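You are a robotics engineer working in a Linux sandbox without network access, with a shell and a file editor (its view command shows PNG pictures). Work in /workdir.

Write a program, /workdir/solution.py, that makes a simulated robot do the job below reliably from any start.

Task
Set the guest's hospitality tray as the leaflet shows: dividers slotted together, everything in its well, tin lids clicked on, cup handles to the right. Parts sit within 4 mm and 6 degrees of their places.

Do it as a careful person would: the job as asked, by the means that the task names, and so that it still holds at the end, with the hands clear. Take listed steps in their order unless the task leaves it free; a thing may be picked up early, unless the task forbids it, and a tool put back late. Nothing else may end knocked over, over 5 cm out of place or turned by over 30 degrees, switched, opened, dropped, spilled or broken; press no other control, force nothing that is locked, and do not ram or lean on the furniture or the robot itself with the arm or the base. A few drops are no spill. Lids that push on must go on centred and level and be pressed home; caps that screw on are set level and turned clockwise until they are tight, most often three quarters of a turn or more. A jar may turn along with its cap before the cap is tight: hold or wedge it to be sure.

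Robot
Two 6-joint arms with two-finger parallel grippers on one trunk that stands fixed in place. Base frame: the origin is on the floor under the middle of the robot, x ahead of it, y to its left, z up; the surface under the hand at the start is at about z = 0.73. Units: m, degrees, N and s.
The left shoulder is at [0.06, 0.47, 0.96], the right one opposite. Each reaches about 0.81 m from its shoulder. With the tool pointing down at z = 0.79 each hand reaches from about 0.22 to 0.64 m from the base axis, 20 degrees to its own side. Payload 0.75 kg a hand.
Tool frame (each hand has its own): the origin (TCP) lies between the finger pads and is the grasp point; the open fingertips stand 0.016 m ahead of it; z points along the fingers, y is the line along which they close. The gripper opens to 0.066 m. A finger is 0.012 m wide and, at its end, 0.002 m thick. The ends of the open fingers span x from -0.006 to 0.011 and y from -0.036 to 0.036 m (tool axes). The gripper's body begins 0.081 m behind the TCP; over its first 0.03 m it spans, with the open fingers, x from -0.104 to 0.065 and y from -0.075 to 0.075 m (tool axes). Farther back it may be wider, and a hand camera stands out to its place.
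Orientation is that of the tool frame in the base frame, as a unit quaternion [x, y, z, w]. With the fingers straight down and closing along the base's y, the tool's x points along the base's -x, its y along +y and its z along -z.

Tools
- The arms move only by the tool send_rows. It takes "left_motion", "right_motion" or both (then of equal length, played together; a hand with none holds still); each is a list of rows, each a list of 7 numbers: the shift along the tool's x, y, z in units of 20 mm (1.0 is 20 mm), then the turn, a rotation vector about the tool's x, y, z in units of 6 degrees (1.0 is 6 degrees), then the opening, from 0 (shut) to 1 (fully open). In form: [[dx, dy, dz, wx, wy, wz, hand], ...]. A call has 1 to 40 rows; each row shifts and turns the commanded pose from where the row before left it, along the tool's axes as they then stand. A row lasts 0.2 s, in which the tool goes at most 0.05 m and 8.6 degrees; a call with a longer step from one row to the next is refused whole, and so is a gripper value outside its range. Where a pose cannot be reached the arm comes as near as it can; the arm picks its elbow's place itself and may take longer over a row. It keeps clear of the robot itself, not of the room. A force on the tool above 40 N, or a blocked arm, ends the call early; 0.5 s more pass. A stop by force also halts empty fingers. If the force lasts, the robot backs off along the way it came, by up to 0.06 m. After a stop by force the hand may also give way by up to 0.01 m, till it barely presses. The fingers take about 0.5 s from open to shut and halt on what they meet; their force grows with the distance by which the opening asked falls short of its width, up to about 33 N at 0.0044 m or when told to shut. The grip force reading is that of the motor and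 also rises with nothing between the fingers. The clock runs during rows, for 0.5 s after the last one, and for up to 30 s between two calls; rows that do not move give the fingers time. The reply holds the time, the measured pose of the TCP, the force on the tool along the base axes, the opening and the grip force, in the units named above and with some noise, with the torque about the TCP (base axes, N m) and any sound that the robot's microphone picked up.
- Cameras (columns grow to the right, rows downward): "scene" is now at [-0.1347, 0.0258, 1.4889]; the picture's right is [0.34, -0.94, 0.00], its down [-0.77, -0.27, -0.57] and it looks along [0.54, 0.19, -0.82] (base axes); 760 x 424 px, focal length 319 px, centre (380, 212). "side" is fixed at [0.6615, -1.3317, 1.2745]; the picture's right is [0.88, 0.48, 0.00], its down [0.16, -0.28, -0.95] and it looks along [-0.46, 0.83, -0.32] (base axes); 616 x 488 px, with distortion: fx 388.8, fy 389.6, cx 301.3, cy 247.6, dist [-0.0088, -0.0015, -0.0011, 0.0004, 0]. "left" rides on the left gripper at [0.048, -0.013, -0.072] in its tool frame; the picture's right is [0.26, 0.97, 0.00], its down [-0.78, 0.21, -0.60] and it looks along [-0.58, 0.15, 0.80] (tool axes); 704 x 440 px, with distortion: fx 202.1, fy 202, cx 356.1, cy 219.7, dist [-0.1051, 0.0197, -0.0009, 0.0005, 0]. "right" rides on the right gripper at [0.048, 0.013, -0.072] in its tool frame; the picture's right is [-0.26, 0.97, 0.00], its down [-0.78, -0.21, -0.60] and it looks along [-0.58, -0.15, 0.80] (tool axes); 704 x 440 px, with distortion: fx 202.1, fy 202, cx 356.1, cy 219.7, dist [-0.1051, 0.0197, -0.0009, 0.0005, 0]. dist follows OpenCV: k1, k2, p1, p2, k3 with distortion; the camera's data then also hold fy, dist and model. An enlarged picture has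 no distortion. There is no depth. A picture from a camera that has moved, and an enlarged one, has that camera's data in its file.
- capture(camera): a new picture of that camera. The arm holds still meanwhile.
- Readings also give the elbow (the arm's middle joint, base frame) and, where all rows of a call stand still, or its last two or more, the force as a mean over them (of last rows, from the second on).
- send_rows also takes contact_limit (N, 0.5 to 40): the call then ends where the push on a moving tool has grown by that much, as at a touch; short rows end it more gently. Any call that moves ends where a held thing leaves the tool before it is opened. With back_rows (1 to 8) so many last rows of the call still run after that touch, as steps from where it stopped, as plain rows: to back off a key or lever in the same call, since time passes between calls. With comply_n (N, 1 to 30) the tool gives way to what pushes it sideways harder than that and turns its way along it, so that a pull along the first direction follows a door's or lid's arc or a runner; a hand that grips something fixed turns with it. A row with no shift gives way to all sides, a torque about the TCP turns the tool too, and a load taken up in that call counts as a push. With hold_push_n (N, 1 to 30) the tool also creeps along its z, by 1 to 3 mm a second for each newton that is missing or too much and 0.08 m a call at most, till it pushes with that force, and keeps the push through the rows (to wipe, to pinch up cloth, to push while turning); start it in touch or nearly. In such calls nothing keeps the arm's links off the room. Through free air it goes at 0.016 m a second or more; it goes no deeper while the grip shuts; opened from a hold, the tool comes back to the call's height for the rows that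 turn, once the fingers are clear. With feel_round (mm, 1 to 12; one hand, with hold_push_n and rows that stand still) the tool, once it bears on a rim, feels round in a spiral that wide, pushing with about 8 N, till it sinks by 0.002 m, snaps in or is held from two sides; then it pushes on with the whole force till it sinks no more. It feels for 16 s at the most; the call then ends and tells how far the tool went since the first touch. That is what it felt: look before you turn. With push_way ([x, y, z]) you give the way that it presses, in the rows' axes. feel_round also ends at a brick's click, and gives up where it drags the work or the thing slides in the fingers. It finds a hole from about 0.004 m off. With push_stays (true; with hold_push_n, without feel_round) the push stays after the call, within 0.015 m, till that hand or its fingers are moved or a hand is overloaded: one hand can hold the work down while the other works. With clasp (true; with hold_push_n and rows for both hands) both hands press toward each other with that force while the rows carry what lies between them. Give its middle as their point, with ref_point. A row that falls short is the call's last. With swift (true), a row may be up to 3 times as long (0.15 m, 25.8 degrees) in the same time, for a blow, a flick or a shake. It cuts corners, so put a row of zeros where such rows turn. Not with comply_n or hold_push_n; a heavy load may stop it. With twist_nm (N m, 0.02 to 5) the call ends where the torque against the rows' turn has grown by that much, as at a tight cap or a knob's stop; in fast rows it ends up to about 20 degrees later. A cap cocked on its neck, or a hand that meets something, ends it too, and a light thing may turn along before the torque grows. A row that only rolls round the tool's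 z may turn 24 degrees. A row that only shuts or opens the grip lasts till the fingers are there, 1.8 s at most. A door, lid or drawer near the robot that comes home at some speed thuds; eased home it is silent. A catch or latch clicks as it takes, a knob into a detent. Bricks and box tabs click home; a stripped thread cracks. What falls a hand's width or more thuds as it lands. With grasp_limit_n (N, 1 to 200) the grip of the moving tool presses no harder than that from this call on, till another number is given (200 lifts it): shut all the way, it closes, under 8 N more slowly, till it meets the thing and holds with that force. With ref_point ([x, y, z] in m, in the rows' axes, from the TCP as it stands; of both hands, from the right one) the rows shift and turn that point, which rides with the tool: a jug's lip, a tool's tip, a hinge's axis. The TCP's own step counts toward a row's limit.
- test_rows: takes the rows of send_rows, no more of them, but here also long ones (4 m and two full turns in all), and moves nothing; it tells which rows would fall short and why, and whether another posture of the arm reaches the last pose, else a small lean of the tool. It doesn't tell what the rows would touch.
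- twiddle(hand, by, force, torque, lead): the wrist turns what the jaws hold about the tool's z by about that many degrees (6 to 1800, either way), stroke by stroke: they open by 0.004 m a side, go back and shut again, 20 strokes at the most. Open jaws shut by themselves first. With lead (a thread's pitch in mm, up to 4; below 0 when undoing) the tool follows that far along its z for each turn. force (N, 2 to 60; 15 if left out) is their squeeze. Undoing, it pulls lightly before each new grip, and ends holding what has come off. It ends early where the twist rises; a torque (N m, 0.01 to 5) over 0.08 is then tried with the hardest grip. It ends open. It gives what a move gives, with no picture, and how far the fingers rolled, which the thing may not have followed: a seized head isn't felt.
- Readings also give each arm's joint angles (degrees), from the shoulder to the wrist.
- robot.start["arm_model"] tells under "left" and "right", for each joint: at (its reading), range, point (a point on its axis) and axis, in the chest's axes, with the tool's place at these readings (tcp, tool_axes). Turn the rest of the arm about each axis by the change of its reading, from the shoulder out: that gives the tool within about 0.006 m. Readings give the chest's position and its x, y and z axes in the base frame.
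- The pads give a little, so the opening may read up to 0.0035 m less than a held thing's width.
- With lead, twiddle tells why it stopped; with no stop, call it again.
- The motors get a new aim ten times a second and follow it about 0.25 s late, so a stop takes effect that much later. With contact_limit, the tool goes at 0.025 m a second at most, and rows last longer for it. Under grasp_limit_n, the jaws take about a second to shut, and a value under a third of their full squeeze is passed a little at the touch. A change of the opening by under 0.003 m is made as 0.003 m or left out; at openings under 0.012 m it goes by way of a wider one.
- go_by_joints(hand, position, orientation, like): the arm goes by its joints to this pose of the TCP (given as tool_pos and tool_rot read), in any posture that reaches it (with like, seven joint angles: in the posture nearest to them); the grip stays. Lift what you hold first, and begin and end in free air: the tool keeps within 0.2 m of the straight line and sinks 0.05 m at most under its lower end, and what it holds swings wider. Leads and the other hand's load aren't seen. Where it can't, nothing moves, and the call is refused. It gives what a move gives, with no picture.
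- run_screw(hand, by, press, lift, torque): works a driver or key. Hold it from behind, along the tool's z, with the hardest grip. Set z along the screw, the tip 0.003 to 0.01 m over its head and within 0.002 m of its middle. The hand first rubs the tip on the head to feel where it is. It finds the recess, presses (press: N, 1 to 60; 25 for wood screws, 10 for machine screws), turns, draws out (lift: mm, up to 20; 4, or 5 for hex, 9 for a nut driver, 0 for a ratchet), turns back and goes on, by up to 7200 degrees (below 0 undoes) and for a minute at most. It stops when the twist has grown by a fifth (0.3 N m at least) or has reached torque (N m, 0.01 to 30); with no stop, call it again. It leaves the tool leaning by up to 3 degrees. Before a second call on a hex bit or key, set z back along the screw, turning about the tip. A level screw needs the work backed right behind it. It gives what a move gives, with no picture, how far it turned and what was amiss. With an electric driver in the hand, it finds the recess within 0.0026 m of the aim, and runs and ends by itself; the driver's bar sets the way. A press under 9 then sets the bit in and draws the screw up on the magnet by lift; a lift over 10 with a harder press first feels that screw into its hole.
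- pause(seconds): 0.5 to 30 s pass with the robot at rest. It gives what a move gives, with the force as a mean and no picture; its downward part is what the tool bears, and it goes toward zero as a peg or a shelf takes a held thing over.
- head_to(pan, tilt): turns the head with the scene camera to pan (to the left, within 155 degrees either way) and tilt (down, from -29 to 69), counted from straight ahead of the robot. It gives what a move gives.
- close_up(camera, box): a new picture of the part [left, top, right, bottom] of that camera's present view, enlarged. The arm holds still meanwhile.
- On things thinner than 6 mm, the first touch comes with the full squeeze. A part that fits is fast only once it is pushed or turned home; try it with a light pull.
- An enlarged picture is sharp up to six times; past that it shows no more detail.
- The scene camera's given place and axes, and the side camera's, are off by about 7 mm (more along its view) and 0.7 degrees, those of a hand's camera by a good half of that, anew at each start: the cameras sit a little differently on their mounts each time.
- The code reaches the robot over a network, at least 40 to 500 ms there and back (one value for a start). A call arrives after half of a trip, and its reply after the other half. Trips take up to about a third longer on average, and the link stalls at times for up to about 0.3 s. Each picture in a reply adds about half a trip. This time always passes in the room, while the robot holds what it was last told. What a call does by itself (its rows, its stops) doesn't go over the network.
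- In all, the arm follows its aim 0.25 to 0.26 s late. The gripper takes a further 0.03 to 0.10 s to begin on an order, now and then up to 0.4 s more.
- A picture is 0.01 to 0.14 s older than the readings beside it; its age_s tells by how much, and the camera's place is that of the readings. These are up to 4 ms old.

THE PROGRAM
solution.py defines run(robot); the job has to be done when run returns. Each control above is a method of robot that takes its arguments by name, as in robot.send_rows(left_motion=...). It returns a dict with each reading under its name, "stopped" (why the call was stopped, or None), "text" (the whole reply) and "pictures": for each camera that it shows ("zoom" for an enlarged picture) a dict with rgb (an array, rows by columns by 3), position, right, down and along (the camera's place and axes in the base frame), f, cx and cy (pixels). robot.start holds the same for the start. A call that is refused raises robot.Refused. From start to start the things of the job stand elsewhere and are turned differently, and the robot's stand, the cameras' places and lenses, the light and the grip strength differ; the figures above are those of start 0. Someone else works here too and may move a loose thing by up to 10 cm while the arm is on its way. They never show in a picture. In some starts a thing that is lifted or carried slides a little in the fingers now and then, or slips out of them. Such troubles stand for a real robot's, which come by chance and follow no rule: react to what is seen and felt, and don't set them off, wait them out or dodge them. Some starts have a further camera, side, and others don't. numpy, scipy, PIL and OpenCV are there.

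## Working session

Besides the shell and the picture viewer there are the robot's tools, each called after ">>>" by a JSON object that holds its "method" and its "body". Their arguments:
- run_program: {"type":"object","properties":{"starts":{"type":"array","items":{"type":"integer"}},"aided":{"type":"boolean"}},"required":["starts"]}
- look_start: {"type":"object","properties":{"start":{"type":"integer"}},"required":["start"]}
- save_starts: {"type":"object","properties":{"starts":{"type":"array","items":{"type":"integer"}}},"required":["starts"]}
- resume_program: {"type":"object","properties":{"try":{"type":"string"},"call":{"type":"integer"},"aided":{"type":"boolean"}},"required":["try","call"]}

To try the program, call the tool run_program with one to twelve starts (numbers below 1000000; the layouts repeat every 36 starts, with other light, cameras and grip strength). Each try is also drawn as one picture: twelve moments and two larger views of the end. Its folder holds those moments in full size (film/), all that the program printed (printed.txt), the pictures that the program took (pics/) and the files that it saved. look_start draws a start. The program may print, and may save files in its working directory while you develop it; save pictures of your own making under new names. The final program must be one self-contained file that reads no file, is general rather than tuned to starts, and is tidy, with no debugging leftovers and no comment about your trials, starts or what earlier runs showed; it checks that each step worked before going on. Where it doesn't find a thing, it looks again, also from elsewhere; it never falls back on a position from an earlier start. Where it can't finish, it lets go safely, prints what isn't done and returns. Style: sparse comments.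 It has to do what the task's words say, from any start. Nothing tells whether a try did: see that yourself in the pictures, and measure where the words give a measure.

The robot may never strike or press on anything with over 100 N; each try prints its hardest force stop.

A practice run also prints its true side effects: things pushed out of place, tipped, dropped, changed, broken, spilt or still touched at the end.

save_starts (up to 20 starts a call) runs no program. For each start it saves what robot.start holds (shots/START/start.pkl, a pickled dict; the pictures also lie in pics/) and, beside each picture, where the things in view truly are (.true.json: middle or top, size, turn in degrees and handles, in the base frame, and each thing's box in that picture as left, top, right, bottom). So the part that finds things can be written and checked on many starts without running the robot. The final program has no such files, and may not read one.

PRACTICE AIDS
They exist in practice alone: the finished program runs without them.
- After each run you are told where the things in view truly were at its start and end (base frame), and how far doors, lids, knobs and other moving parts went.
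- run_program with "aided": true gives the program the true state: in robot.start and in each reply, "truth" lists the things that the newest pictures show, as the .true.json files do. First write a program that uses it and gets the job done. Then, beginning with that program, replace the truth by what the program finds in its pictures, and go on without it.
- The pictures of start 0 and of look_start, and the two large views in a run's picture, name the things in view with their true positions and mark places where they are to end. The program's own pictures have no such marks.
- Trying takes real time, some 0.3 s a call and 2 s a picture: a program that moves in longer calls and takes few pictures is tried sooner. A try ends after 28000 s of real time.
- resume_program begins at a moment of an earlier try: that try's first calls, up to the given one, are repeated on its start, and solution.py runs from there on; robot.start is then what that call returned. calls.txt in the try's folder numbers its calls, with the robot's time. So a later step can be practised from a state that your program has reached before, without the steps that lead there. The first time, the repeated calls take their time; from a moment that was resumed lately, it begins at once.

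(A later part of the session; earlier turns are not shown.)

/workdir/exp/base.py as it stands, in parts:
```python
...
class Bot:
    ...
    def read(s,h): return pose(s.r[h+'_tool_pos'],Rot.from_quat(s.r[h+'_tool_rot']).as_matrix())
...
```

View /workdir/view/a.png

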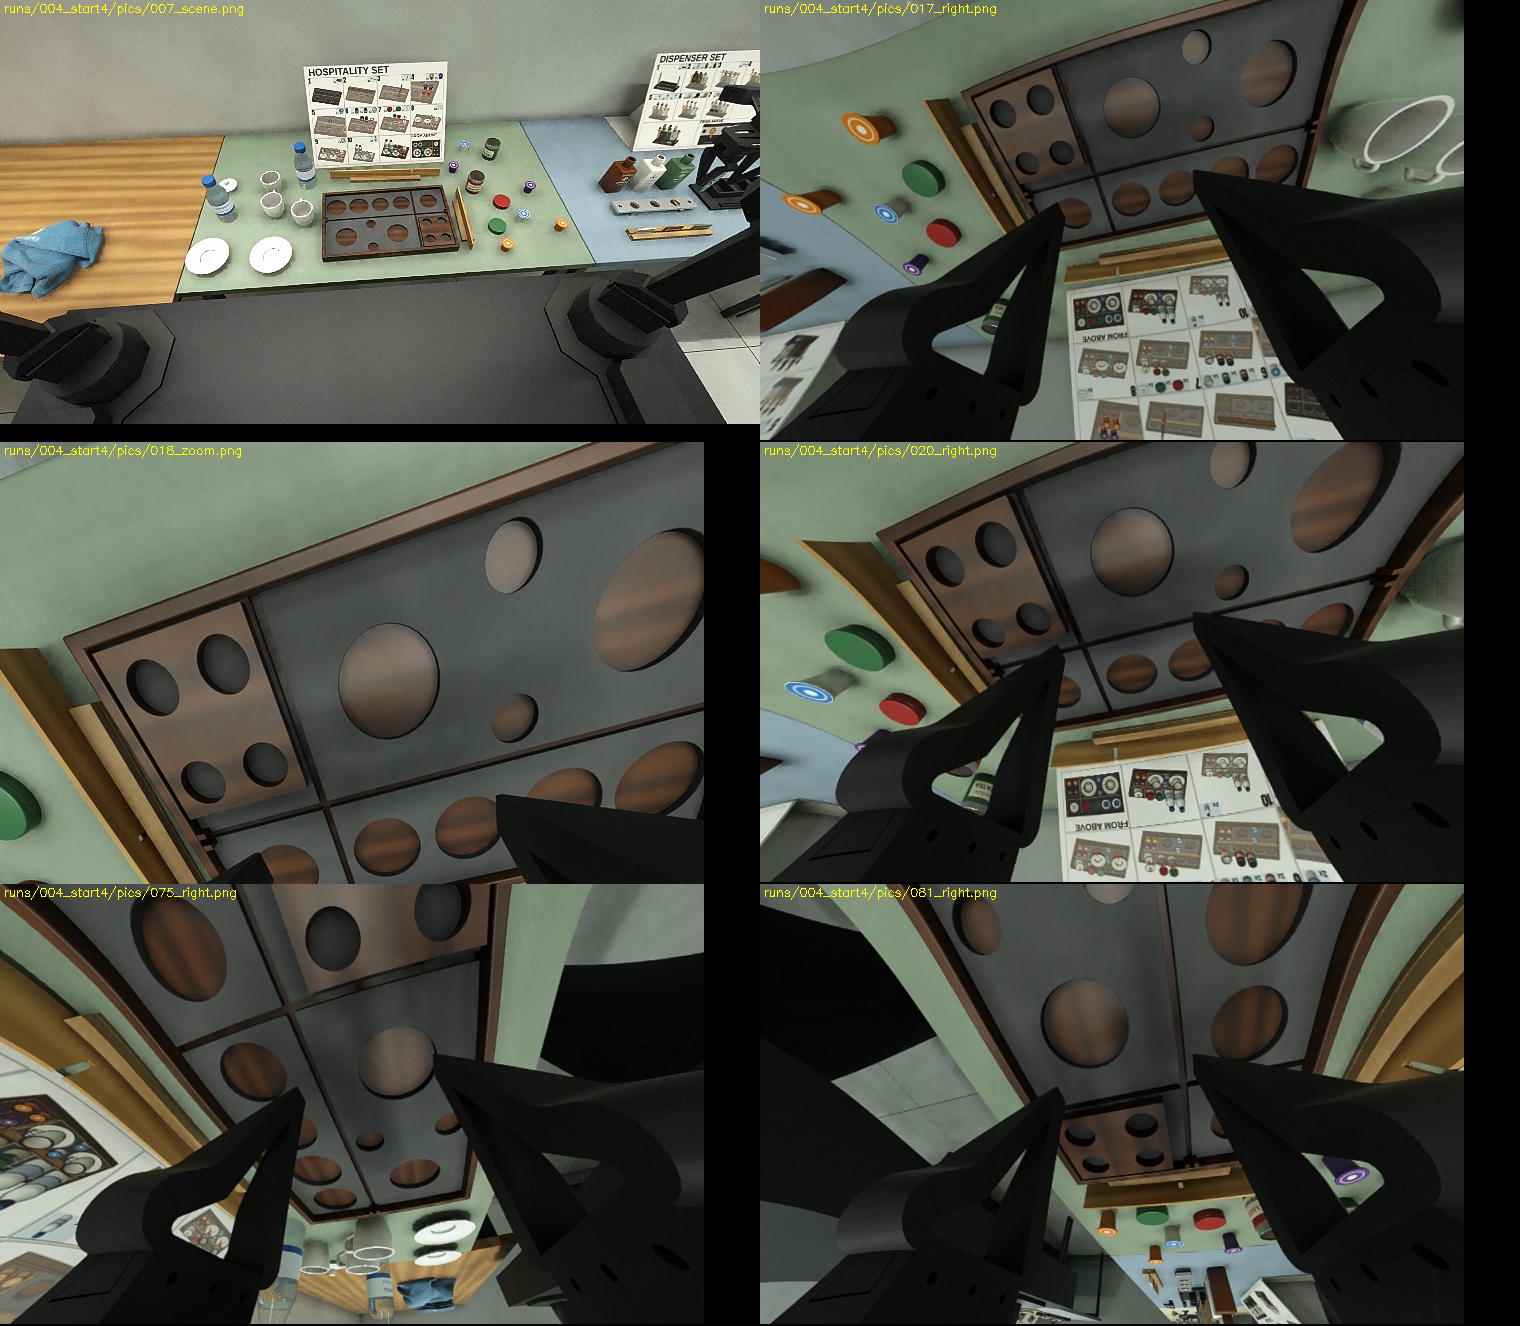

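```bash
cd /workdir; cat > tools/cam.py <<'EOF'
import numpy as np, cv2, json, pickle, glob
from scipy.spatial.transform import Rotation as Rot
np.set_printoptions(precision=4, suppress=True, linewidth=200)
def load(path):
    p=json.load(open(path.replace('.png','.json')))
    for k in('position','right','down','along','dist'):
        if k in p: p[k]=np.array(p[k],float)
    p['rgb']=cv2.cvtColor(cv2.imread(path),cv2.COLOR_BGR2RGB)
    return p
def campose(p):
    R=np.array([p['right'],p['down'],p['along']]).T
    u,_,v=np.linalg.svd(R); T=np.eye(4); T[:3,:3]=u@v; T[:3,3]=p['position']; return T
def project(p,T,P):
    d=(np.asarray(P,float)-T[:3,3])@T[:3,:3]
    x,y=d[...,0]/d[...,2],d[...,1]/d[...,2]
    if 'dist' in p:
        k1,k2,p1,p2,k3=p['dist']; r=x*x+y*y; g=1+r*(k1+r*(k2+r*k3))
        x,y=x*g+2*p1*x*y+p2*(r+2*x*x), y*g+p1*(r+2*y*y)+2*p2*x*y
    return np.stack([p['cx']+p['f']*x,p['cy']+p.get('fy',p['f'])*y],-1)
def pose(p,R):
    T=np.eye(4); T[:3,:3]=R; T[:3,3]=p; return T
def flat(x,y,z,yaw): return pose((x,y,z),Rot.from_euler('z',yaw,degrees=True).as_matrix())
def rectify(p,T,F,xr,yr,z,res):
    X,Y=np.meshgrid(np.arange(xr[0],xr[1],res),np.arange(yr[1],yr[0],-res))
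    P=np.stack([X,Y,np.full_like(X,z)],-1)@F[:3,:3].T+F[:3,3]
    uv=project(p,T,P).astype(np.float32)
    return cv2.remap(p['rgb'],uv[...,0]-0.5,uv[...,1]-0.5,cv2.INTER_CUBIC)
def show(name,rgb): cv2.imwrite('/workdir/view/'+name+'.png',cv2.cvtColor(np.ascontiguousarray(rgb),cv2.COLOR_RGB2BGR))
EOF
python3 - <<'EOF'
import sys; sys.path.insert(0,'tools')
from cam import *
p=load('runs/004_start4/pics/008_zoom.png'); T=campose(p); F=flat(0.418,-0.076,0.73,-89)
im=rectify(p,T,F,(-0.2,0.2),(-0.13,0.13),0.012,0.00033333)
im=(255*(im/255.)**0.7).astype(np.uint8)
for i in range(0,1200,60):
    cv2.line(im,(i,0),(i,8),(255,255,0)); cv2.putText(im,str(i//3-200),(i,20),0,0.4,(255,255,0))
for i in range(30,780,60):
    cv2.line(im,(0,i),(8,i),(255,255,0)); cv2.putText(im,str(130-i//3),(10,i),0,0.4,(255,255,0))
show('a',im)
EOF
```

```text
(no output)
```

View /workdir/view/a.png

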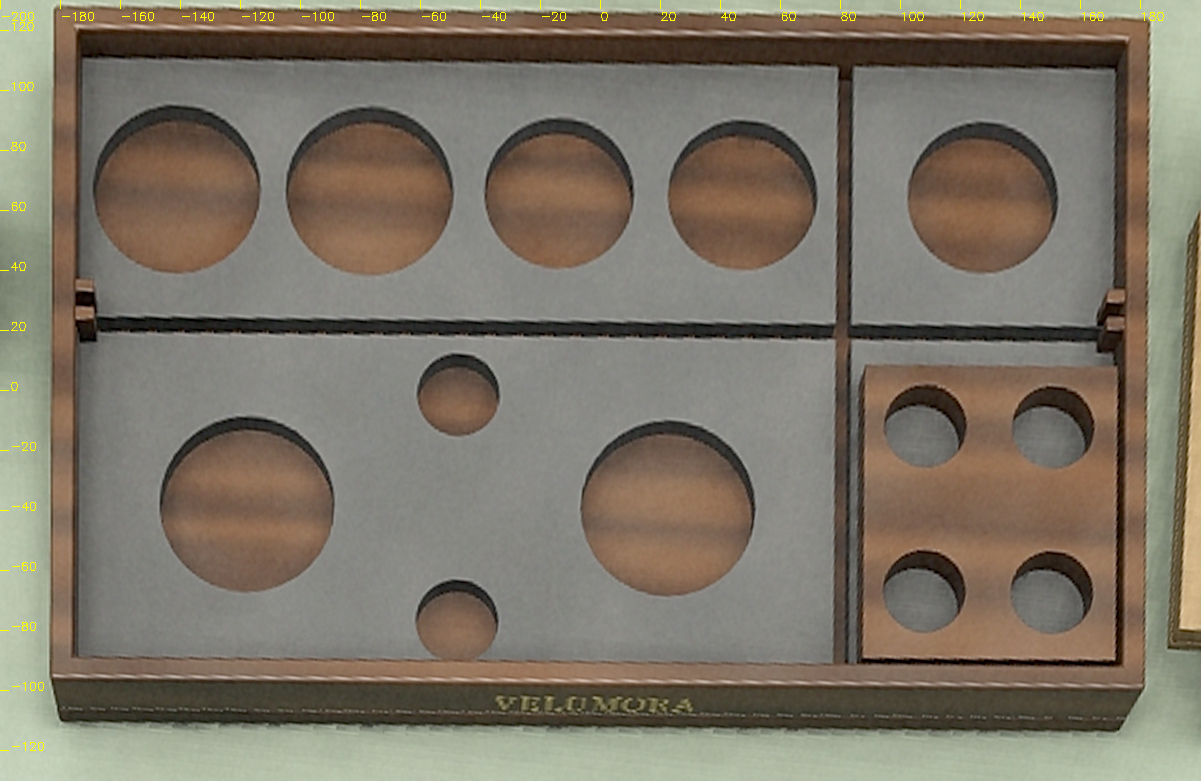

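```bash
cd /workdir; cat > tools/kin.py <<'EOF'
from cam import *
def rot(a,t):
    K=np.array([[0,-a[2],a[1]],[a[2],0,-a[0]],[-a[1],a[0],0]]); return np.eye(3)+np.sin(t)*K+(1-np.cos(t))*K@K
class Kin:
    def __init__(s,start,h):
        m=start['arm_model'][h]; j=[0,1,3,4,5,6]; s.h=h
        s.at=np.radians(m['at'])[j]; s.pt=np.array(m['point'])[j]+start['chest position']; s.ax=np.array(m['axis'])[j]
        s.ax/=np.linalg.norm(s.ax,axis=1)[:,None]
        u,_,v=np.linalg.svd(np.array(m['tool_axes']).T); s.T0=pose(np.array(m['tcp'])+start['chest position'],u@v)
    def fk(s,q,full=False):
        T=np.eye(4); P=[];A=[]
        for i in range(6):
            P.append(T[:3,:3]@s.pt[i]+T[:3,3]); A.append(T[:3,:3]@s.ax[i])
            R=rot(s.ax[i],q[i]-s.at[i]); T=T@pose(s.pt[i]-R@s.pt[i],R)
        T=T@s.T0
        if not full: return T
        P=np.array(P);A=np.array(A)
        return T,np.vstack([np.cross(A,T[:3,3]-P).T,A.T]),P,A
    def ik(s,T,q):
        q=q.copy()
        for _ in range(20):
            M,J,_,_=s.fk(q,True); e=diff(T,M); q+=np.linalg.solve(J.T@J+1e-9*np.eye(6),J.T@e)
        return q
    def q(s,st):
        h=s.h; q0=np.radians(st[h+'_joint angles'])[[0,1,3,4,5,6]]; q=q0.copy()
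        T=pose(st[h+'_tool_pos'],Rot.from_quat(st[h+'_tool_rot']).as_matrix())
        w=np.r_[[1/5e-5]*3,[1/6e-4]*3]
        for _ in range(3):
            M,J,P,A=s.fk(q,True)
            Je=np.zeros((3,6)); Je[:,:2]=np.cross(A[:2],P[2]-P[:2]).T
            H=np.vstack([J*w[:,None],Je/1e-4,np.eye(6)/5e-4]); r=np.r_[diff(T,M)*w,(st[h+'_elbow']-P[2])/1e-4,(q0-q)/5e-4]
            q+=np.linalg.lstsq(H,r,rcond=None)[0]
        s.res=r
        return q
def diff(A,B): return np.r_[A[:3,3]-B[:3,3],Rot.from_matrix(A[:3,:3]@B[:3,:3].T).as_rotvec()]
EOF
python3 - <<'EOF'
import sys; sys.path.insert(0,'tools')
from kin import *
L=pickle.load(open('runs/004_start4/log.pkl','rb')); st=L[0][1]
K=Kin(st,'right'); TAU=[];DQ=[]
for name,e in L[1:]:
    if name!='send_rows': continue
    q=K.q(e['state']); qc=K.ik(e['cmd']['right'],q); T,J,_,_=K.fk(q,True)
    tau=J.T@np.r_[e['state']['right_wrist_force'],e['state']['right_ft_torque']]
    TAU.append(tau);DQ.append(q-qc)
    if e['n']<34 or e['n']>55: print(e['n'],np.degrees(q).round(2),np.degrees(q-qc).round(2),tau.round(2),np.abs(K.res).max().round(1))
TAU=np.array(TAU);DQ=np.array(DQ)
for j in range(6): print(j,np.polyfit(DQ[:,j],TAU[:,j],1),np.corrcoef(DQ[:,j],TAU[:,j])[0,1])
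EOF
```

```text
1 [-48.43 -14.45 107.97   0.91  87.58 -48.36] [-0.58 -0.16  0.7   0.94  0.53 -0.46] [0.1  0.39 2.27 0.01 1.41 0.  ] 3.8
2 [-48.57 -14.41 107.9    0.9   87.52 -48.42] [-0.72 -0.11  0.63  0.93  0.47 -0.52] [0.1  0.57 2.44 0.   1.4  0.01] 2.2
3 [-48.57 -14.34 107.81   0.9   87.54 -48.41] [-0.72 -0.04  0.53  0.93  0.49 -0.52] [0.26 0.44 2.41 0.1  1.45 0.01] 6.1
4 [-48.58 -14.33 107.77   0.9   87.54 -48.42] [-0.73 -0.04  0.49  0.92  0.48 -0.52] [ 0.05  0.29  2.46 -0.03  1.58  0.01] 5.9
12 [45.77 29.17 78.62  0.1  71.98 45.7 ] [-0.07 -0.9   1.25  0.06 -0.6  -0.08] [-0.1   1.48  3.67  0.01  2.08  0.  ] 4.0
13 [45.83 29.4  78.2   0.1  72.19 45.78] [-0.01 -0.67  0.83  0.07 -0.4   0.  ] [0.02 1.09 3.69 0.07 2.24 0.03] 3.6
14 [45.83 29.42 78.14  0.11 72.21 45.78] [ 0.   -0.65  0.77  0.07 -0.38  0.01] [-0.42  1.21  3.2  -0.09  1.8   0.01] 2.6
17 [45.89 35.94 81.92  0.09 61.41 45.8 ] [ 0.06 -0.49 -0.8   0.05  0.54  0.03] [-0.14 -1.77 -1.69  0.04 -0.41  0.01] 3.0
19 [45.89 36.22 81.92  0.11 61.4  45.8 ] [ 0.14 -0.33 -0.58  0.07  0.42  0.12] [-0.06 -0.68  0.16 -0.02  0.46 -0.03] 3.5
20 [45.89 36.24 81.93  0.1  61.38 45.8 ] [ 0.22 -0.44 -0.34  0.06  0.3   0.2 ] [-0.18 -0.76 -0.16  0.03  0.27  0.05] 3.0
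21 [45.88 36.26 81.93  0.1  61.38 45.79] [ 0.3  -0.54 -0.11  0.06  0.19  0.28] [-0.09 -1.08 -0.16  0.04  0.38  0.03] 3.6
22 [45.82 36.36 81.85  0.08 61.39 45.72] [ 0.33 -0.55  0.03  0.04  0.1   0.28] [ 0.15 -0.22  1.19  0.11  1.02  0.06] 5.0
23 [45.72 36.61 81.87  0.08 61.36 45.62] [ 0.31 -0.43  0.28  0.04 -0.04  0.27] [0.16 0.84 3.12 0.15 2.   0.04] 4.1
24 [45.53 36.68 81.78  0.08 61.41 45.42] [ 0.19 -0.48  0.43  0.04 -0.1   0.15] [0.08 1.19 3.61 0.1  2.22 0.04] 2.4
25 [45.52 36.69 81.76  0.07 61.39 45.42] [ 0.1  -0.35  0.17  0.04 -0.01  0.07] [ 0.33 -0.21  1.13  0.17  0.91  0.04] 2.3
26 [45.51 36.69 81.75  0.1  61.36 45.41] [ 0.01 -0.22 -0.06  0.06  0.07 -0.02] [0.09 0.03 1.48 0.07 1.06 0.  ] 2.4
27 [45.56 36.7  81.76  0.09 61.35 45.49] [-0.02 -0.09 -0.29  0.05  0.16 -0.03] [-0.13 -0.54  0.31  0.    0.48  0.  ] 1.7
28 [45.63 36.7  81.79  0.12 61.29 45.57] [-0.03  0.02 -0.48  0.08  0.21 -0.03] [-0.16 -1.57 -2.06 -0.03 -0.74 -0.01] 2.2
29 [45.64 36.7  82.03  0.1  61.31 45.58] [-0.11  0.15 -0.47  0.06  0.33 -0.1 ] [-0.23 -0.54 -1.96 -0.06 -1.09 -0.05] 2.4
30 [45.74 36.72 82.26  0.07 61.08 45.68] [-0.1   0.28 -0.46  0.03  0.2  -0.09] [-0.14 -1.15 -2.21 -0.03 -1.04 -0.  ] 4.6
31 [45.81 36.7  82.29  0.08 61.07 45.71] [-0.11  0.15 -0.2   0.04  0.09 -0.14] [-0.56 -0.3  -0.62 -0.15 -0.27  0.03] 4.0
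32 [45.93 36.7  82.3   0.1  61.08 45.87] [-0.06  0.02  0.04  0.06 -0.01 -0.06] [-0.24 -0.17  0.41  0.04  0.38  0.05] 2.0
33 [45.99 36.7  82.29  0.07 61.06 45.96] [-0.09 -0.11  0.26  0.03 -0.14 -0.05] [-0.31  0.9   2.26 -0.08  1.17 -0.01] 1.9
57 [39.48 39.25 77.15 -0.02 63.38 39.42] [ 0.11 -0.12 -0.07 -0.05 -0.06  0.11] [0.16 1.22 3.72 0.04 2.22 0.03] 6.1
59 [49.22 49.8  57.09 -0.   73.   49.19] [-0.18  0.25 -0.7  -0.04  0.32 -0.15] [-0.9   1.63  4.14 -0.24  2.93 -0.03] 4.7
61 [46.29 38.48 81.66 -0.22 61.38  1.19] [ 0.46  2.04 -1.05 -0.23  0.48  0.41] [ 0.5   0.54 -2.05  0.09 -1.82 -0.03] 3.7
63 [ 46.13  38.36  81.85  -0.18  61.41 -43.87] [ 0.29  1.91 -0.85 -0.14  0.52  0.32] [-0.47  0.19 -2.3  -0.17 -1.84  0.01] 3.1
65 [45.93 38.19 82.18  0.09 61.16 90.46] [ 0.09  1.76 -0.55  0.03  0.32 -0.31] [ 0.06  0.42 -1.39 -0.08 -1.32 -0.07] 4.6
67 [ 45.94  38.11  82.37  -0.05  60.88 135.82] [ 0.1   1.69 -0.36 -0.08  0.07  0.04] [-0.33  0.53 -1.69 -0.2  -1.43 -0.03] 4.7
69 [45.92 34.68 81.    0.03 66.23 46.14] [ 0.09  1.77  0.4  -0.01 -0.29  0.37] [-0.13  1.79  0.98 -0.05 -0.18  0.  ] 3.9
71 [45.95 35.82 82.13  0.02 61.24 46.11] [ 0.11 -0.61 -0.59 -0.02  0.36  0.34] [ 0.16 -1.57 -1.63  0.11 -0.43  0.02] 3.1
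0 [16.8959 -0.0029] 0.24736632073276274
1 [5.5822 0.0352] 0.08151444042028701
2 [193.8256   0.615 ] 0.7992486145419226
3 [-1.0375  0.0367] -0.03872281344403669
4 [-92.6063   0.3737] -0.3342301195761122
5 [2.1889 0.0097] 0.337583893721913
```

```bash
cd /workdir; mkdir -p src; cat > src/10_geom.py <<'EOF'
import cv2
import numpy as np
from scipy.spatial.transform import Rotation

MM = 0.001
DEG = np.pi / 180
UP = np.array([0.0, 0.0, 1.0])


def pose(p=(0, 0, 0), R=None):
    T = np.eye(4)
    T[:3, 3] = p
    if R is not None:
        T[:3, :3] = R
    return T


def rot(v):
    return cv2.Rodrigues(np.asarray(v, float))[0]


def rotvec(R):
    return Rotation.from_matrix(R).as_rotvec()


def flat(x, y, z, yaw=0.0):
    return pose((x, y, z), rot((0, 0, yaw)))


def inv(T):
    return pose(-T[:3, :3].T @ T[:3, 3], T[:3, :3].T)


def apply(T, P):
    return np.asarray(P, float) @ T[:3, :3].T + T[:3, 3]


def nudge(T, d):
    """T shifted by d[:3] and turned about its own origin by d[3:], both in the outer frame's axes."""
    return pose(T[:3, 3] + d[:3], rot(d[3:]) @ T[:3, :3])


def gap(A, B):
    """The nudge that takes B to A."""
    return np.r_[A[:3, 3] - B[:3, 3], rotvec(A[:3, :3] @ B[:3, :3].T)]


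def raised(T, dz):
    return pose(T[:3, 3] + UP * dz, T[:3, :3])


def yaw_of(T):
    return np.arctan2(T[1, 0], T[0, 0])


def tilt_of(T):
    return np.arccos(np.clip(abs(T[2, 2]), 0, 1))


def wrap(a, period=2 * np.pi):
    return (a + period / 2) % period - period / 2


def unit(v):
    v = np.asarray(v, float)
    return v / np.maximum(np.linalg.norm(v, axis=-1, keepdims=True), 1e-12)


def norm(v):
    return float(np.linalg.norm(v))


def skew(v):
    return np.array([[0, -v[2], v[1]], [v[2], 0, -v[0]], [-v[1], v[0], 0.0]])


def square(M):
    u, _, v = np.linalg.svd(M)
    return u @ v


def spread(shift, turn):
    """Covariance of a nudge from its deviations in mm and degrees (one number or three each)."""
    return np.diag(np.r_[np.ones(3) * shift * MM, np.ones(3) * turn * DEG] ** 2 + 1e-14)


def carry(lever):
    """Takes a nudge about one point to the same motion about a point that lies `lever` from it."""
    A = np.eye(6)
    A[:3, 3:] = -skew(lever)
    return A
EOF
cat > src/20_view.py <<'EOF'


class View:
    """A picture with its camera model and its edge images."""

    def __init__(self, pic):
        self.rgb = np.ascontiguousarray(pic["rgb"])
        self.h, self.w = self.rgb.shape[:2]
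        self.f = np.array([pic["f"], pic.get("fy", pic["f"])], float)
        self.c = np.array([pic["cx"], pic["cy"]], float) - 0.5
        self.dist = np.array(pic["dist"], float) if pic.get("dist") is not None else None
        self.told = pose(pic["position"], square(np.array([pic["right"], pic["down"], pic["along"]], float).T))
        self.T = self.told
        self.blind = np.zeros((self.h, self.w), np.uint8)
        self.grad = None
        self.maps = {}

    def pixels(self, P):
        """Points in the camera's frame to pixels."""
        z = np.maximum(P[..., 2:], 1e-3)
        xy = P[..., :2] / z
        if self.dist is not None:
            k1, k2, p1, p2, k3 = self.dist
            xy = xy * np.minimum(1, 3.2 / np.maximum(np.linalg.norm(xy, axis=-1, keepdims=True), 1e-9))
            x, y = xy[..., 0], xy[..., 1]
            r = x * x + y * y
            g = 1 + r * (k1 + r * (k2 + r * k3))
            xy = np.stack([x * g + 2 * p1 * x * y + p2 * (r + 2 * x * x), y * g + p1 * (r + 2 * y * y) + 2 * p2 * x * y], -1)
        return xy * self.f + self.c

    def project(self, P):
        return self.pixels(apply(inv(self.T), P))

    def rays(self, uv):
        """Pixels to directions in the camera's frame."""
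        want = (np.asarray(uv, float) - self.c) / self.f
        d = np.concatenate([want, np.ones(want.shape[:-1] + (1,))], -1)
        if self.dist is not None:
            for _ in range(25):
                d[..., :2] += 0.9 * (want - (self.pixels(d) - self.c) / self.f)
        return d

    def on_plane(self, uv, z):
        d = self.rays(uv) @ self.T[:3, :3].T
        return self.T[:3, 3] + d * ((z - self.T[2, 3]) / np.minimum(d[..., 2:], -1e-6))

    def inside(self, uv, margin=2):
        return (uv[..., 0] >= margin) & (uv[..., 0] < self.w - 1 - margin) & (uv[..., 1] >= margin) & (uv[..., 1] < self.h - 1 - margin)

    def clear(self, uv, mask=None, margin=3):
        """Which pixels are in the picture and not hidden."""
        ok = self.inside(uv, margin)
        u, v = np.where(ok[..., None], np.rint(uv), 0).astype(int).reshape(-1, 2).T
        return ok & ((self.blind if mask is None else mask)[v, u] == 0).reshape(ok.shape)

    def cover(self, mask, P, grow=0):
        """Paints the hull of points (camera frame) into a mask."""
        P = P[P[:, 2] > 0.004]
        if len(P) < 3:
            return
        hull = cv2.convexHull(np.clip(self.pixels(P), -4000, 4000).astype(np.int32))
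        cv2.fillConvexPoly(mask, hull, 1)
        if grow > 0:
            cv2.polylines(mask, [hull], True, 1, 2 * int(grow) + 1)

    def gradients(self):
        if self.grad is None:
            x = np.sqrt(self.rgb.astype(np.float32) + 6) * 16
            mix = np.array([[0.33, 0.4, 0.27], [0.9, -0.9, 0], [0.4, 0.4, -0.8]], np.float32)
            x = cv2.GaussianBlur(cv2.transform(x, mix), (0, 0), 0.8)
            self.grad = [cv2.Scharr(x, cv2.CV_32F, 1, 0, scale=1 / 32), cv2.Scharr(x, cv2.CV_32F, 0, 1, scale=1 / 32)]
            self.noise = max(0.35, float(np.median(np.linalg.norm(self.grad[0][::3, ::3], axis=-1))))
        return self.grad

    def edge_maps(self, blur):
        """How much of an edge there is near each pixel, for eight directions."""
        if 0 not in self.maps:
            gx, gy = self.gradients()
            xx, xy, yy = (cv2.GaussianBlur((a * b).sum(-1), (0, 0), 0.8) for a, b in ((gx, gx), (gx, gy), (gy, gy)))
            maps = []
            for a in np.arange(8) * np.pi / 8:
                c, s = np.float32(np.cos(a)), np.float32(np.sin(a))
                along = np.sqrt(np.maximum(c * c * xx + 2 * c * s * xy + s * s * yy, 0))
                across = np.sqrt(np.maximum(s * s * xx - 2 * c * s * xy + c * c * yy, 0))
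                e = np.maximum(along - 1.7 * across - 0.5 * self.noise, 0)
                maps.append(e / (e + 2.0 * self.noise + 1.0))
            self.maps[0] = maps
        if blur not in self.maps:
            k = np.ones((2 * int(blur * 0.6) + 1,) * 2, np.uint8)
            self.maps[blur] = np.array([cv2.GaussianBlur(cv2.dilate(m, k), (0, 0), blur * 0.7) for m in self.maps[0]])
        return self.maps[blur]

    def edges(self, uv, n, reach):
        """Offset along n from each pixel to the edge that best matches it, and that edge's weight."""
        gx, gy = self.gradients()
        s = np.arange(-reach - 0.5, reach + 0.6, 0.5)
        t = np.stack([-n[:, 1], n[:, 0]], -1)
        nx, ny = n[:, 0, None, None], n[:, 1, None, None]
        ax = ay = 0
        for k in (-1.3, 0, 1.3):
            at = (uv[:, None] + k * t[:, None] + s[None, :, None] * n[:, None]).astype(np.float32)
            ax = ax + cv2.remap(gx, at, None, cv2.INTER_CUBIC, borderMode=cv2.BORDER_REPLICATE) / 3
            ay = ay + cv2.remap(gy, at, None, cv2.INTER_CUBIC, borderMode=cv2.BORDER_REPLICATE) / 3
        e = np.linalg.norm(ax * nx + ay * ny, axis=-1)
        across = np.linalg.norm(ay * nx - ax * ny, axis=-1)[:, 1:-1]
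        lo, mid, hi = e[:, :-2], e[:, 1:-1], e[:, 2:]
        peak = (mid >= lo) & (mid > hi) & (mid > 1.5 * self.noise) & (across < 0.55 * mid + 0.3 * self.noise)
        strength = mid / (mid + 3 * self.noise + 2)
        score = peak * strength ** 2 * np.exp(-(s[1:-1] / (0.8 * reach)) ** 2)
        i, j = np.arange(len(uv)), score.argmax(1)
        curve = np.minimum(lo[i, j] - 2 * mid[i, j] + hi[i, j], -1e-6)
        offset = s[j + 1] + np.clip(0.25 * (lo[i, j] - hi[i, j]) / curve, -0.3, 0.3)
        return offset, (score[i, j] > 0) * strength[i, j]


class Fit:
    """Where a shape is, in a frame of the caller's choice, with its covariance and how well it matched."""

    def __init__(self, T, cov, info, match, count, rms):
        self.T, self.cov, self.info, self.match, self.count, self.rms = T, cov, info, match, count, rms

    def good(self, match=0.55, count=25):
        return self.match >= match and self.count >= count


def sample(shape, T, view, C, mask, step):
    """The visible edge points of a shape at T for a camera at C: pixels, normals, and their change with a nudge."""
    to_cam = inv(C) @ T
    P, t = shape.outline(inv(to_cam)[:3, 3], step)
    Pc = apply(to_cam, P)
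    uv = view.pixels(Pc)
    ok = view.clear(uv, mask) & (Pc[:, 2] > 0.01)
    P, t, Pc, uv = P[ok], t[ok] @ to_cam[:3, :3].T, Pc[ok], uv[ok]
    D = np.stack([view.pixels(Pc + 1e-5 * C[k, :3]) - uv for k in range(3)], -1) / 1e-5
    d = unit(view.pixels(Pc + 1e-5 * t) - uv)
    J = np.concatenate([D, np.cross((P @ T[:3, :3].T)[:, None], D)], -1)
    return uv, np.stack([-d[:, 1], d[:, 0]], -1), J


def step_for(shape, T, view, C, pixels):
    return max(0.4 * MM, pixels * max(norm(T[:3, 3] - C[:3, 3]), 0.07) / view.f[0], shape.size / 150)


def search(shape, T, cov, view, C, mask, keep=3):
    """Coarse search for the poses within cov that lie on most edges."""
    rng = np.random.default_rng(1)
    uv, n, J = sample(shape, T, view, C, mask, step_for(shape, T, view, C, 4))
    if len(uv) < 10:
        return [T]
    pick = rng.permutation(len(uv))[:220]
    uv, n, J = uv[pick], n[pick], J[pick]
    way = np.rint(np.arctan2(n[:, 1], n[:, 0]) / (np.pi / 8)).astype(int) % 8
    L = np.linalg.cholesky(cov)
    B = (J @ L).reshape(-1, 6)
    size, axes = np.linalg.eigh(B.T @ B / len(uv))
    size = np.sqrt(np.maximum(size, 1e-9))
    L, B = L @ axes, (B @ axes).astype(np.float32)

    def score(x, blur):
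        p = uv.astype(np.float32) + (x.astype(np.float32) @ B.T).reshape(len(x), -1, 2) + 0.5
        u, v = np.clip(p[..., 0], 0, view.w - 1).astype(np.int32), np.clip(p[..., 1], 0, view.h - 1).astype(np.int32)
        return view.edge_maps(blur)[way, v, u].mean(1) - 0.006 * (x * x).sum(1)

    x = rng.normal(size=(3000, 6)) * np.where(size > 0.4 * size.max(), 1.4, 0.7)
    seeds = None
    for blur in [b for b in (8, 4, 2) if b < size.max() * 0.7] + [1]:
        for _ in range(2):
            order = np.argsort(-score(x, blur))
            seeds = x[order[:1]]
            for i in order[1:400]:
                if len(seeds) < 12 and np.linalg.norm((seeds - x[i]) * size, axis=1).min() > 1.5 * blur:
                    seeds = np.vstack([seeds, x[i]])
            x = np.repeat(seeds, 1500 // len(seeds), 0)
            x = np.vstack([seeds, x + rng.normal(size=x.shape) * np.minimum(0.6 * blur / size, 0.6) * rng.random((len(x), 1))])
    far = [s for i, s in enumerate(seeds) if all(norm((s - o) * size) > 3 for o in seeds[:i])]
    return [nudge(T, L @ s) for s in far[:keep]]


def refine(shape, T, prior, cov, sights, reaches=(5, 3, 2, 2)):
    """Pulls a shape's edges onto those of one or more pictures; sights are (view, camera pose, mask)."""
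    P = np.linalg.inv(cov)
    for reach in reaches:
        A, r, w = [], [], []
        for view, C, mask in sights:
            uv, n, J = sample(shape, T, view, C, mask, step_for(shape, T, view, C, 3))
            if len(uv):
                offset, weight = view.edges(uv, n, reach)
                A.append(np.einsum("ni,nij->nj", n, J))
                r.append(offset)
                w.append(weight)
        if not A:
            return Fit(prior, cov, np.zeros((6, 6)), 0.0, 0, 9.0)
        A, r, w = np.vstack(A), np.concatenate(r), np.concatenate(w)
        # Neighbouring edge points share their errors, so many of them count for less than their number.
        worth = 1 / (0.25 * (2 + len(r) / 40))
        d, off = np.zeros(6), gap(T, prior)
        for scale in (0.6, 0.4, 0.3, 0.25, 0.25):
            k = w / (1 + ((r - A @ d) / (scale * reach)) ** 2) ** 2 * worth
            info = A.T @ (A * k[:, None])
            d = np.linalg.solve(info + P, A.T @ (k * r) - P @ off)
        T = nudge(T, d)
    left = np.abs(r - A @ d)
    hit = (w > 0) & (left < 1.0)
    rms = float(np.sqrt(np.mean(left[hit] ** 2))) if hit.any() else 9.0
    return Fit(T, np.linalg.inv(info + P), info, float(hit.mean()), int(hit.sum()), rms)


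def locate(shape, prior, cov, sights, keep=3):
    """Search in the first picture, then refine in all."""
    P = np.linalg.inv(cov)
    fits = [refine(shape, T, prior, cov, sights) for T in search(shape, prior, cov, *sights[0], keep=keep)]
    return max(fits, key=lambda f: f.match - 0.003 * gap(f.T, prior) @ P @ gap(f.T, prior))
EOF
cat > src/30_shapes.py <<'EOF'


def ring(r, z, step, x=0.0, y=0.0):
    """Points of a level circle, their tangents and their outward directions."""
    a = np.linspace(0, 2 * np.pi, max(12, int(2 * np.pi * r / step)), endpoint=False)
    out = np.stack([np.cos(a), np.sin(a), 0 * a], -1)
    return out * r + (x, y, z), np.cross(UP, out), out


def line(a, b, step):
    a, b = np.array(a, float), np.array(b, float)
    n = max(1, int(norm(b - a) / step))
    return a + (b - a) * ((np.arange(n) + 0.5) / n)[:, None], np.tile(unit(b - a), (n, 1))


def joined(parts):
    return np.vstack([p[0] for p in parts]), np.vstack([p[1] for p in parts])


class TrayShape:
    """The tray in its own frame: x to the guest's right, y away from the guest, z up from the table."""

    size = 0.36
    g = dict(hx=180.0, hy=110.0, rim=26.0, ix=172.0, iy=102.0, floor=6.0, foam=12.0, block=20.0,
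             gy=17.0, gx=82.0, gw=2.5, gw2=2.5, bx0=88.0, bx1=171.0, by0=-98.0, by1=-3.0,
             back=62.0, b1=-140.0, b2=-75.0, t1=-12.0, t2=49.0, bowl=129.0, rb=27.5, rt=25.0, rs=25.0,
             s1=-116.0, s2=24.0, sy=-42.0, rsa=29.0, mx=-46.0, m1=-5.0, m2=-80.0, rm=13.6,
             c1=108.0, c2=150.0, cy1=-22.0, cy2=-76.0, rc=13.7, ox=180.0, oy=110.0, oz=25.0)

    def outline(self, eye, step):
        g = {k: v * MM for k, v in self.g.items()}
        globals().update({"_" + k: v for k, v in g.items()})
        wells = [(_b1, _back, _rb), (_b2, _back, _rb), (_t1, _back, _rt), (_t2, _back, _rt), (_bowl, _back, _rs),
                 (_s1, _sy, _rsa), (_s2, _sy, _rsa), (_mx, _m1, _rm), (_mx, _m2, _rm)]
        holes = [(x, y, _rc) for x in (_c1, _c2) for y in (_cy1, _cy2)]
        low, high, rim = [], [], []
        for group, parts, top, bottom in ((wells, low, _foam, _floor), (holes, high, _block, _foam)):
            for x, y, r in group:
                parts.append(ring(r, top, step, x, y))
                P, t, out = ring(r, bottom, step, x, y)
                up = P + (eye - P) * (top - bottom) / (eye[2] - bottom)
                ok = np.hypot(up[:, 0] - x, up[:, 1] - y) < r - 0.3 * MM
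                parts.append((P[ok], t[ok]))
        for s in (-1, 1):
            for a, b in ((-_ix + 8 * MM, _gx - 4 * MM), (_gx + 4 * MM, _ix - 8 * MM)):
                low.append(line((a, _gy + s * _gw, _foam), (b, _gy + s * _gw, _foam), step))
            for a, b in ((-_iy, _gy - 4 * MM), (_gy + 4 * MM, _iy)):
                low.append(line((_gx + s * _gw2, a, _foam), (_gx + s * _gw2, b, _foam), step))
            low.append(line((-_ix, s * _iy, _foam), (_gx, s * _iy, _foam), step))
            low.append(line((s * _ix, _gy + 12 * MM, _foam), (s * _ix, _iy, _foam), step))
            rim.append(line((-_ix, s * _iy, _rim), (_ix, s * _iy, _rim), step))
            rim.append(line((s * _ix, -_iy, _rim), (s * _ix, _iy, _rim), step))
            if s * eye[1] < _hy:
                rim.append(line((-_hx, s * _oy, _oz), (_hx, s * _oy, _oz), step))
            if s * eye[0] < _hx:
                rim.append(line((s * _ox, -_hy, _oz), (s * _ox, _hy, _oz), step))
        low.append(line((-_ix, -_iy, _foam), (-_ix, _gy - 12 * MM, _foam), step))
        corners = [(_bx0, _by0, _block), (_bx1, _by0, _block), (_bx1, _by1, _block), (_bx0, _by1, _block)]
        high += [line(corners[i - 1], corners[i], step) for i in range(4)]
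        P, t = joined(low)
        ok = np.ones(len(P), bool)
        for z in (_foam + 2 * MM, 0.5 * (_foam + _block), _block):
            Q = P + (eye - P) * ((z - P[:, 2:]) / (eye[2] - P[:, 2:]))
            ok &= ~((Q[:, 0] > _bx0 - MM) & (Q[:, 0] < _bx1 + MM) & (Q[:, 1] > _by0 - MM) & (Q[:, 1] < _by1 + MM))
        P, t = joined([(P[ok], t[ok])] + high)
        Q = P + (eye - P) * ((_rim - P[:, 2:]) / (eye[2] - P[:, 2:]))
        ok = (np.abs(Q[:, 0]) < _ix - 0.5 * MM) & (np.abs(Q[:, 1]) < _iy - 0.5 * MM)
        return joined([(P[ok], t[ok])] + rim)
EOF
cat > tools/lib.py <<'EOF'
import glob, json, pickle, sys
for f in sorted(glob.glob('/workdir/src/*.py')):
    exec(compile(open(f).read(), f, 'exec'), globals())
np.set_printoptions(precision=4, suppress=True, linewidth=200)
def loadpic(path):
    p=json.load(open(path.replace('.png','.json')))
    p['rgb']=cv2.cvtColor(cv2.imread(path),cv2.COLOR_BGR2RGB)
    return p
def load(path): return View(loadpic(path))
def show(name,rgb): cv2.imwrite('/workdir/view/'+name+'.png',cv2.cvtColor(np.ascontiguousarray(rgb),cv2.COLOR_RGB2BGR))
def overlay(view,items,k=1.5,gamma=0.7,crop=None):
    im=cv2.resize((255*(view.rgb/255.)**gamma).astype(np.uint8),None,fx=k,fy=k,interpolation=cv2.INTER_CUBIC)
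    for shape,T,C,mask in items:
        uv,n,J=sample(shape,T,view,C,mask,step_for(shape,T,view,C,3))
        if not len(uv): continue
        o,w=view.edges(uv,n,2)
        for p,a,b in zip(uv,o,w):
            cv2.circle(im,tuple(np.rint(((p+0.5)*k-0.5)*16).astype(int)),10,(0,255,0) if b>0 and abs(a)<1 else (255,0,0),-1,cv2.LINE_AA,4)
    if crop: im=im[int(crop[1]*k):int(crop[3]*k),int(crop[0]*k):int(crop[2]*k)]
    return im
def grid(ims,cols=2):
    h=max(i.shape[0] for i in ims); w=max(i.shape[1] for i in ims); rows=(len(ims)+cols-1)//cols
    M=np.zeros((rows*h,cols*w,3),np.uint8)
    for k,i in enumerate(ims): M[(k//cols)*h:(k//cols)*h+i.shape[0],(k%cols)*w:(k%cols)*w+i.shape[1]]=i
    return M
def mmdeg(d): return np.r_[d[:3]/MM,d[3:]/DEG].round(2)
EOF
cat > exp/traycal.py <<'EOF'
import sys,time; sys.path.insert(0,'tools')
from lib import *
tray=TrayShape(); F=flat(0.418,-0.076,0.73,-89*DEG)
S=[]
for f in sorted(glob.glob('runs/004_start4/pics/*.png')):
    n=int(f.split('/')[-1][:3])
    if n in(0,7,11,12): continue
    v=load(f); t=time.time()
    if 'right' in f:
        v.blind[:]=cv2.dilate(cv2.morphologyEx((cv2.GaussianBlur(v.rgb.max(-1),(0,0),1.5)<30).astype(np.uint8),cv2.MORPH_OPEN,np.ones((11,11),np.uint8)),np.ones((9,9),np.uint8))
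    A=carry(F[:3,3]-v.T[:3,3])
    cov=A@(spread(8,3) if n>12 else spread(7,0.7))@A.T
    fit=locate(tray,F,cov,[(v,v.T,None)])
    Ctrue=F@inv(fit.T)@v.T
    print(n,round(fit.match,2),fit.count,round(fit.rms,2),mmdeg(gap(Ctrue,v.T)),round(time.time()-t,2))
    S.append([n,v,fit.T])
keys=[k for k in tray.g if k not in('hx','hy')]
g0=dict(tray.g)
for it in range(8):
    H=np.zeros((len(keys)+6*len(S),)*2); b=np.zeros(len(H))
    for i,(n,v,T) in enumerate(S):
        C=v.T; st=step_for(tray,T,v,C,3); tc=inv(C)@T; eye=inv(tc)[:3,3]
        P,t=tray.outline(eye,st); uv=v.pixels(apply(tc,P)); ok=v.clear(uv)&(apply(tc,P)[:,2]>0.01)
        uv,nn,J=sample(tray,T,v,C,None,st); o,w=v.edges(uv,nn,4 if it<3 else 2)
        A=np.zeros((len(uv),len(H))); A[:,len(keys)+6*i:len(keys)+6*i+6]=np.einsum('ni,nij->nj',nn,J)
        for j,k in enumerate(keys):
            tray.g[k]+=1e-5; P2,_=tray.outline(eye,st); tray.g[k]-=1e-5
            if len(P2)==len(P): A[:,j]=((v.pixels(apply(tc,P2))[ok]-uv)*nn).sum(1)/1e-5
        k=w/(1+(o/(1.5 if it<3 else 0.6))**2)**2
        H+=A.T@(A*k[:,None]); b+=A.T@(k*o)
    for j,k in enumerate(keys):
        p=1e5 if k in('ix','rim','iy') and k!='iy' else 0.01
        H[j,j]+=p; b[j]+=p*(g0[k]-tray.g[k])
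    d=np.linalg.solve(H,b)
    for j,k in enumerate(keys): tray.g[k]+=d[j]
    for i,s in enumerate(S): s[2]=nudge(s[2],d[len(keys)+6*i:len(keys)+6*i+6])
print({k:round(float(v),2) for k,v in tray.g.items()})
for n,v,T in S:
    fit=refine(tray,T,T,spread(10,3),[(v,v.T,None)]); print(n,round(fit.match,2),fit.count,round(fit.rms,2),mmdeg(gap(F@inv(fit.T)@v.T,v.T)))
show('a',grid([overlay(v,[(tray,T,v.T,None)],1.3) for n,v,T in S if n in(10,18,20,75)]))
EOF
python3 exp/traycal.py
```

```text
8 0.85 2166 0.46 [ 1.7   0.73  2.42 -0.37  0.37  0.27] 0.23
9 0.76 1355 0.4 [ 3.55  0.09  0.97 -0.36  0.41  0.33] 0.19
10 0.75 1434 0.51 [ 2.58  4.2   0.66 -0.56  0.34  0.13] 0.19
17 0.75 1075 0.41 [ 0.3  -5.43 -4.13  0.92  1.52  0.99] 0.19
18 0.62 1322 0.46 [ 0.68 -4.32 -3.29  0.67  1.68  0.87] 0.19
20 0.71 1111 0.41 [ 0.86 -5.74 -5.    0.78  1.27  0.62] 0.19
66 0.7 834 0.5 [-0.28 -6.06 -2.85  0.75  1.35  0.4 ] 0.18
68 0.77 1040 0.39 [ 2.3  -6.1  -3.75  0.83  1.75  0.63] 0.19
71 0.76 1226 0.46 [ 0.13 -8.04 -5.26  1.27  1.16  1.02] 0.19
73 0.64 1148 0.42 [ 4.05 -7.76 -2.3   0.96  1.48  0.67] 0.19
75 0.72 1238 0.37 [ 8.11 -5.54 -6.33  1.03  0.77  0.55] 0.19
78 0.68 958 0.45 [-1.64 -3.85 -7.02  1.42  0.84  0.77] 0.22
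81 0.57 678 0.5 [ 1.19 -3.89 -2.31  3.47  2.16  0.88] 0.18
83 0.73 1113 0.41 [ 0.33 -5.55 -4.35  0.9   1.33  0.72] 0.18
86 0.72 1126 0.45 [ 0.64 -5.26 -4.75  0.75  1.22  0.53] 0.18
{'hx': 180.0, 'hy': 110.0, 'rim': 26.0, 'ix': 172.0, 'iy': 102.4, 'floor': 8.91, 'foam': 15.37, 'block': 25.22, 'gy': 14.52, 'gx': 81.92, 'gw': 2.53, 'gw2': 2.62, 'bx0': 86.98, 'bx1': 169.86, 'by0': -99.28, 'by1': -3.32, 'back': 59.36, 'b1': -139.59, 'b2': -75.7, 't1': -12.86, 't2': 47.97, 'bowl': 127.77, 'rb': 27.75, 'rt': 24.76, 'rs': 24.93, 's1': -115.59, 's2': 24.08, 'sy': -44.46, 'rsa': 28.97, 'mx': -45.74, 'm1': -7.51, 'm2': -82.36, 'rm': 13.61, 'c1': 106.93, 'c2': 148.84, 'cy1': -23.31, 'cy2': -77.24, 'rc': 13.5, 'ox': 179.24, 'oy': 109.76, 'oz': 26.18}
8 0.96 2456 0.22 [-0.37 -2.3   1.34 -0.25  0.23  0.4 ]
9 0.96 1716 0.19 [ 0.39 -1.53  1.95 -0.29  0.29  0.38]
10 0.96 1849 0.17 [ 0.2  -2.24  1.83 -0.25  0.27  0.39]
17 0.9 1276 0.29 [-2.06 -5.72 -1.82  1.03  1.43  1.1 ]
18 0.8 1700 0.28 [-1.37 -6.55 -2.27  1.18  1.58  1.12]
20 0.91 1405 0.27 [-1.06 -6.39 -2.31  0.95  1.33  0.75]
66 0.93 1096 0.25 [-0.93 -5.79 -1.87  0.84  1.27  0.44]
68 0.98 1306 0.24 [-1.11 -6.38 -2.36  1.14  1.2   0.82]
71 0.93 1465 0.24 [-1.04 -7.45 -1.93  1.03  1.57  1.16]
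73 0.88 1578 0.29 [ 2.35 -7.41 -2.73  0.94  0.98  0.7 ]
75 0.96 1632 0.28 [ 6.18 -5.57 -3.98  1.22  0.81  0.72]
78 0.87 1235 0.28 [-2.72 -3.05 -1.38  1.32  1.73  0.65]
81 0.95 1104 0.35 [-1.46  0.13 -1.56  1.99  1.88  0.68]
83 0.9 1353 0.27 [-1.53 -6.23 -1.56  1.06  1.43  0.87]
86 0.91 1397 0.27 [-0.91 -6.1  -2.23  0.98  1.34  0.75]
```

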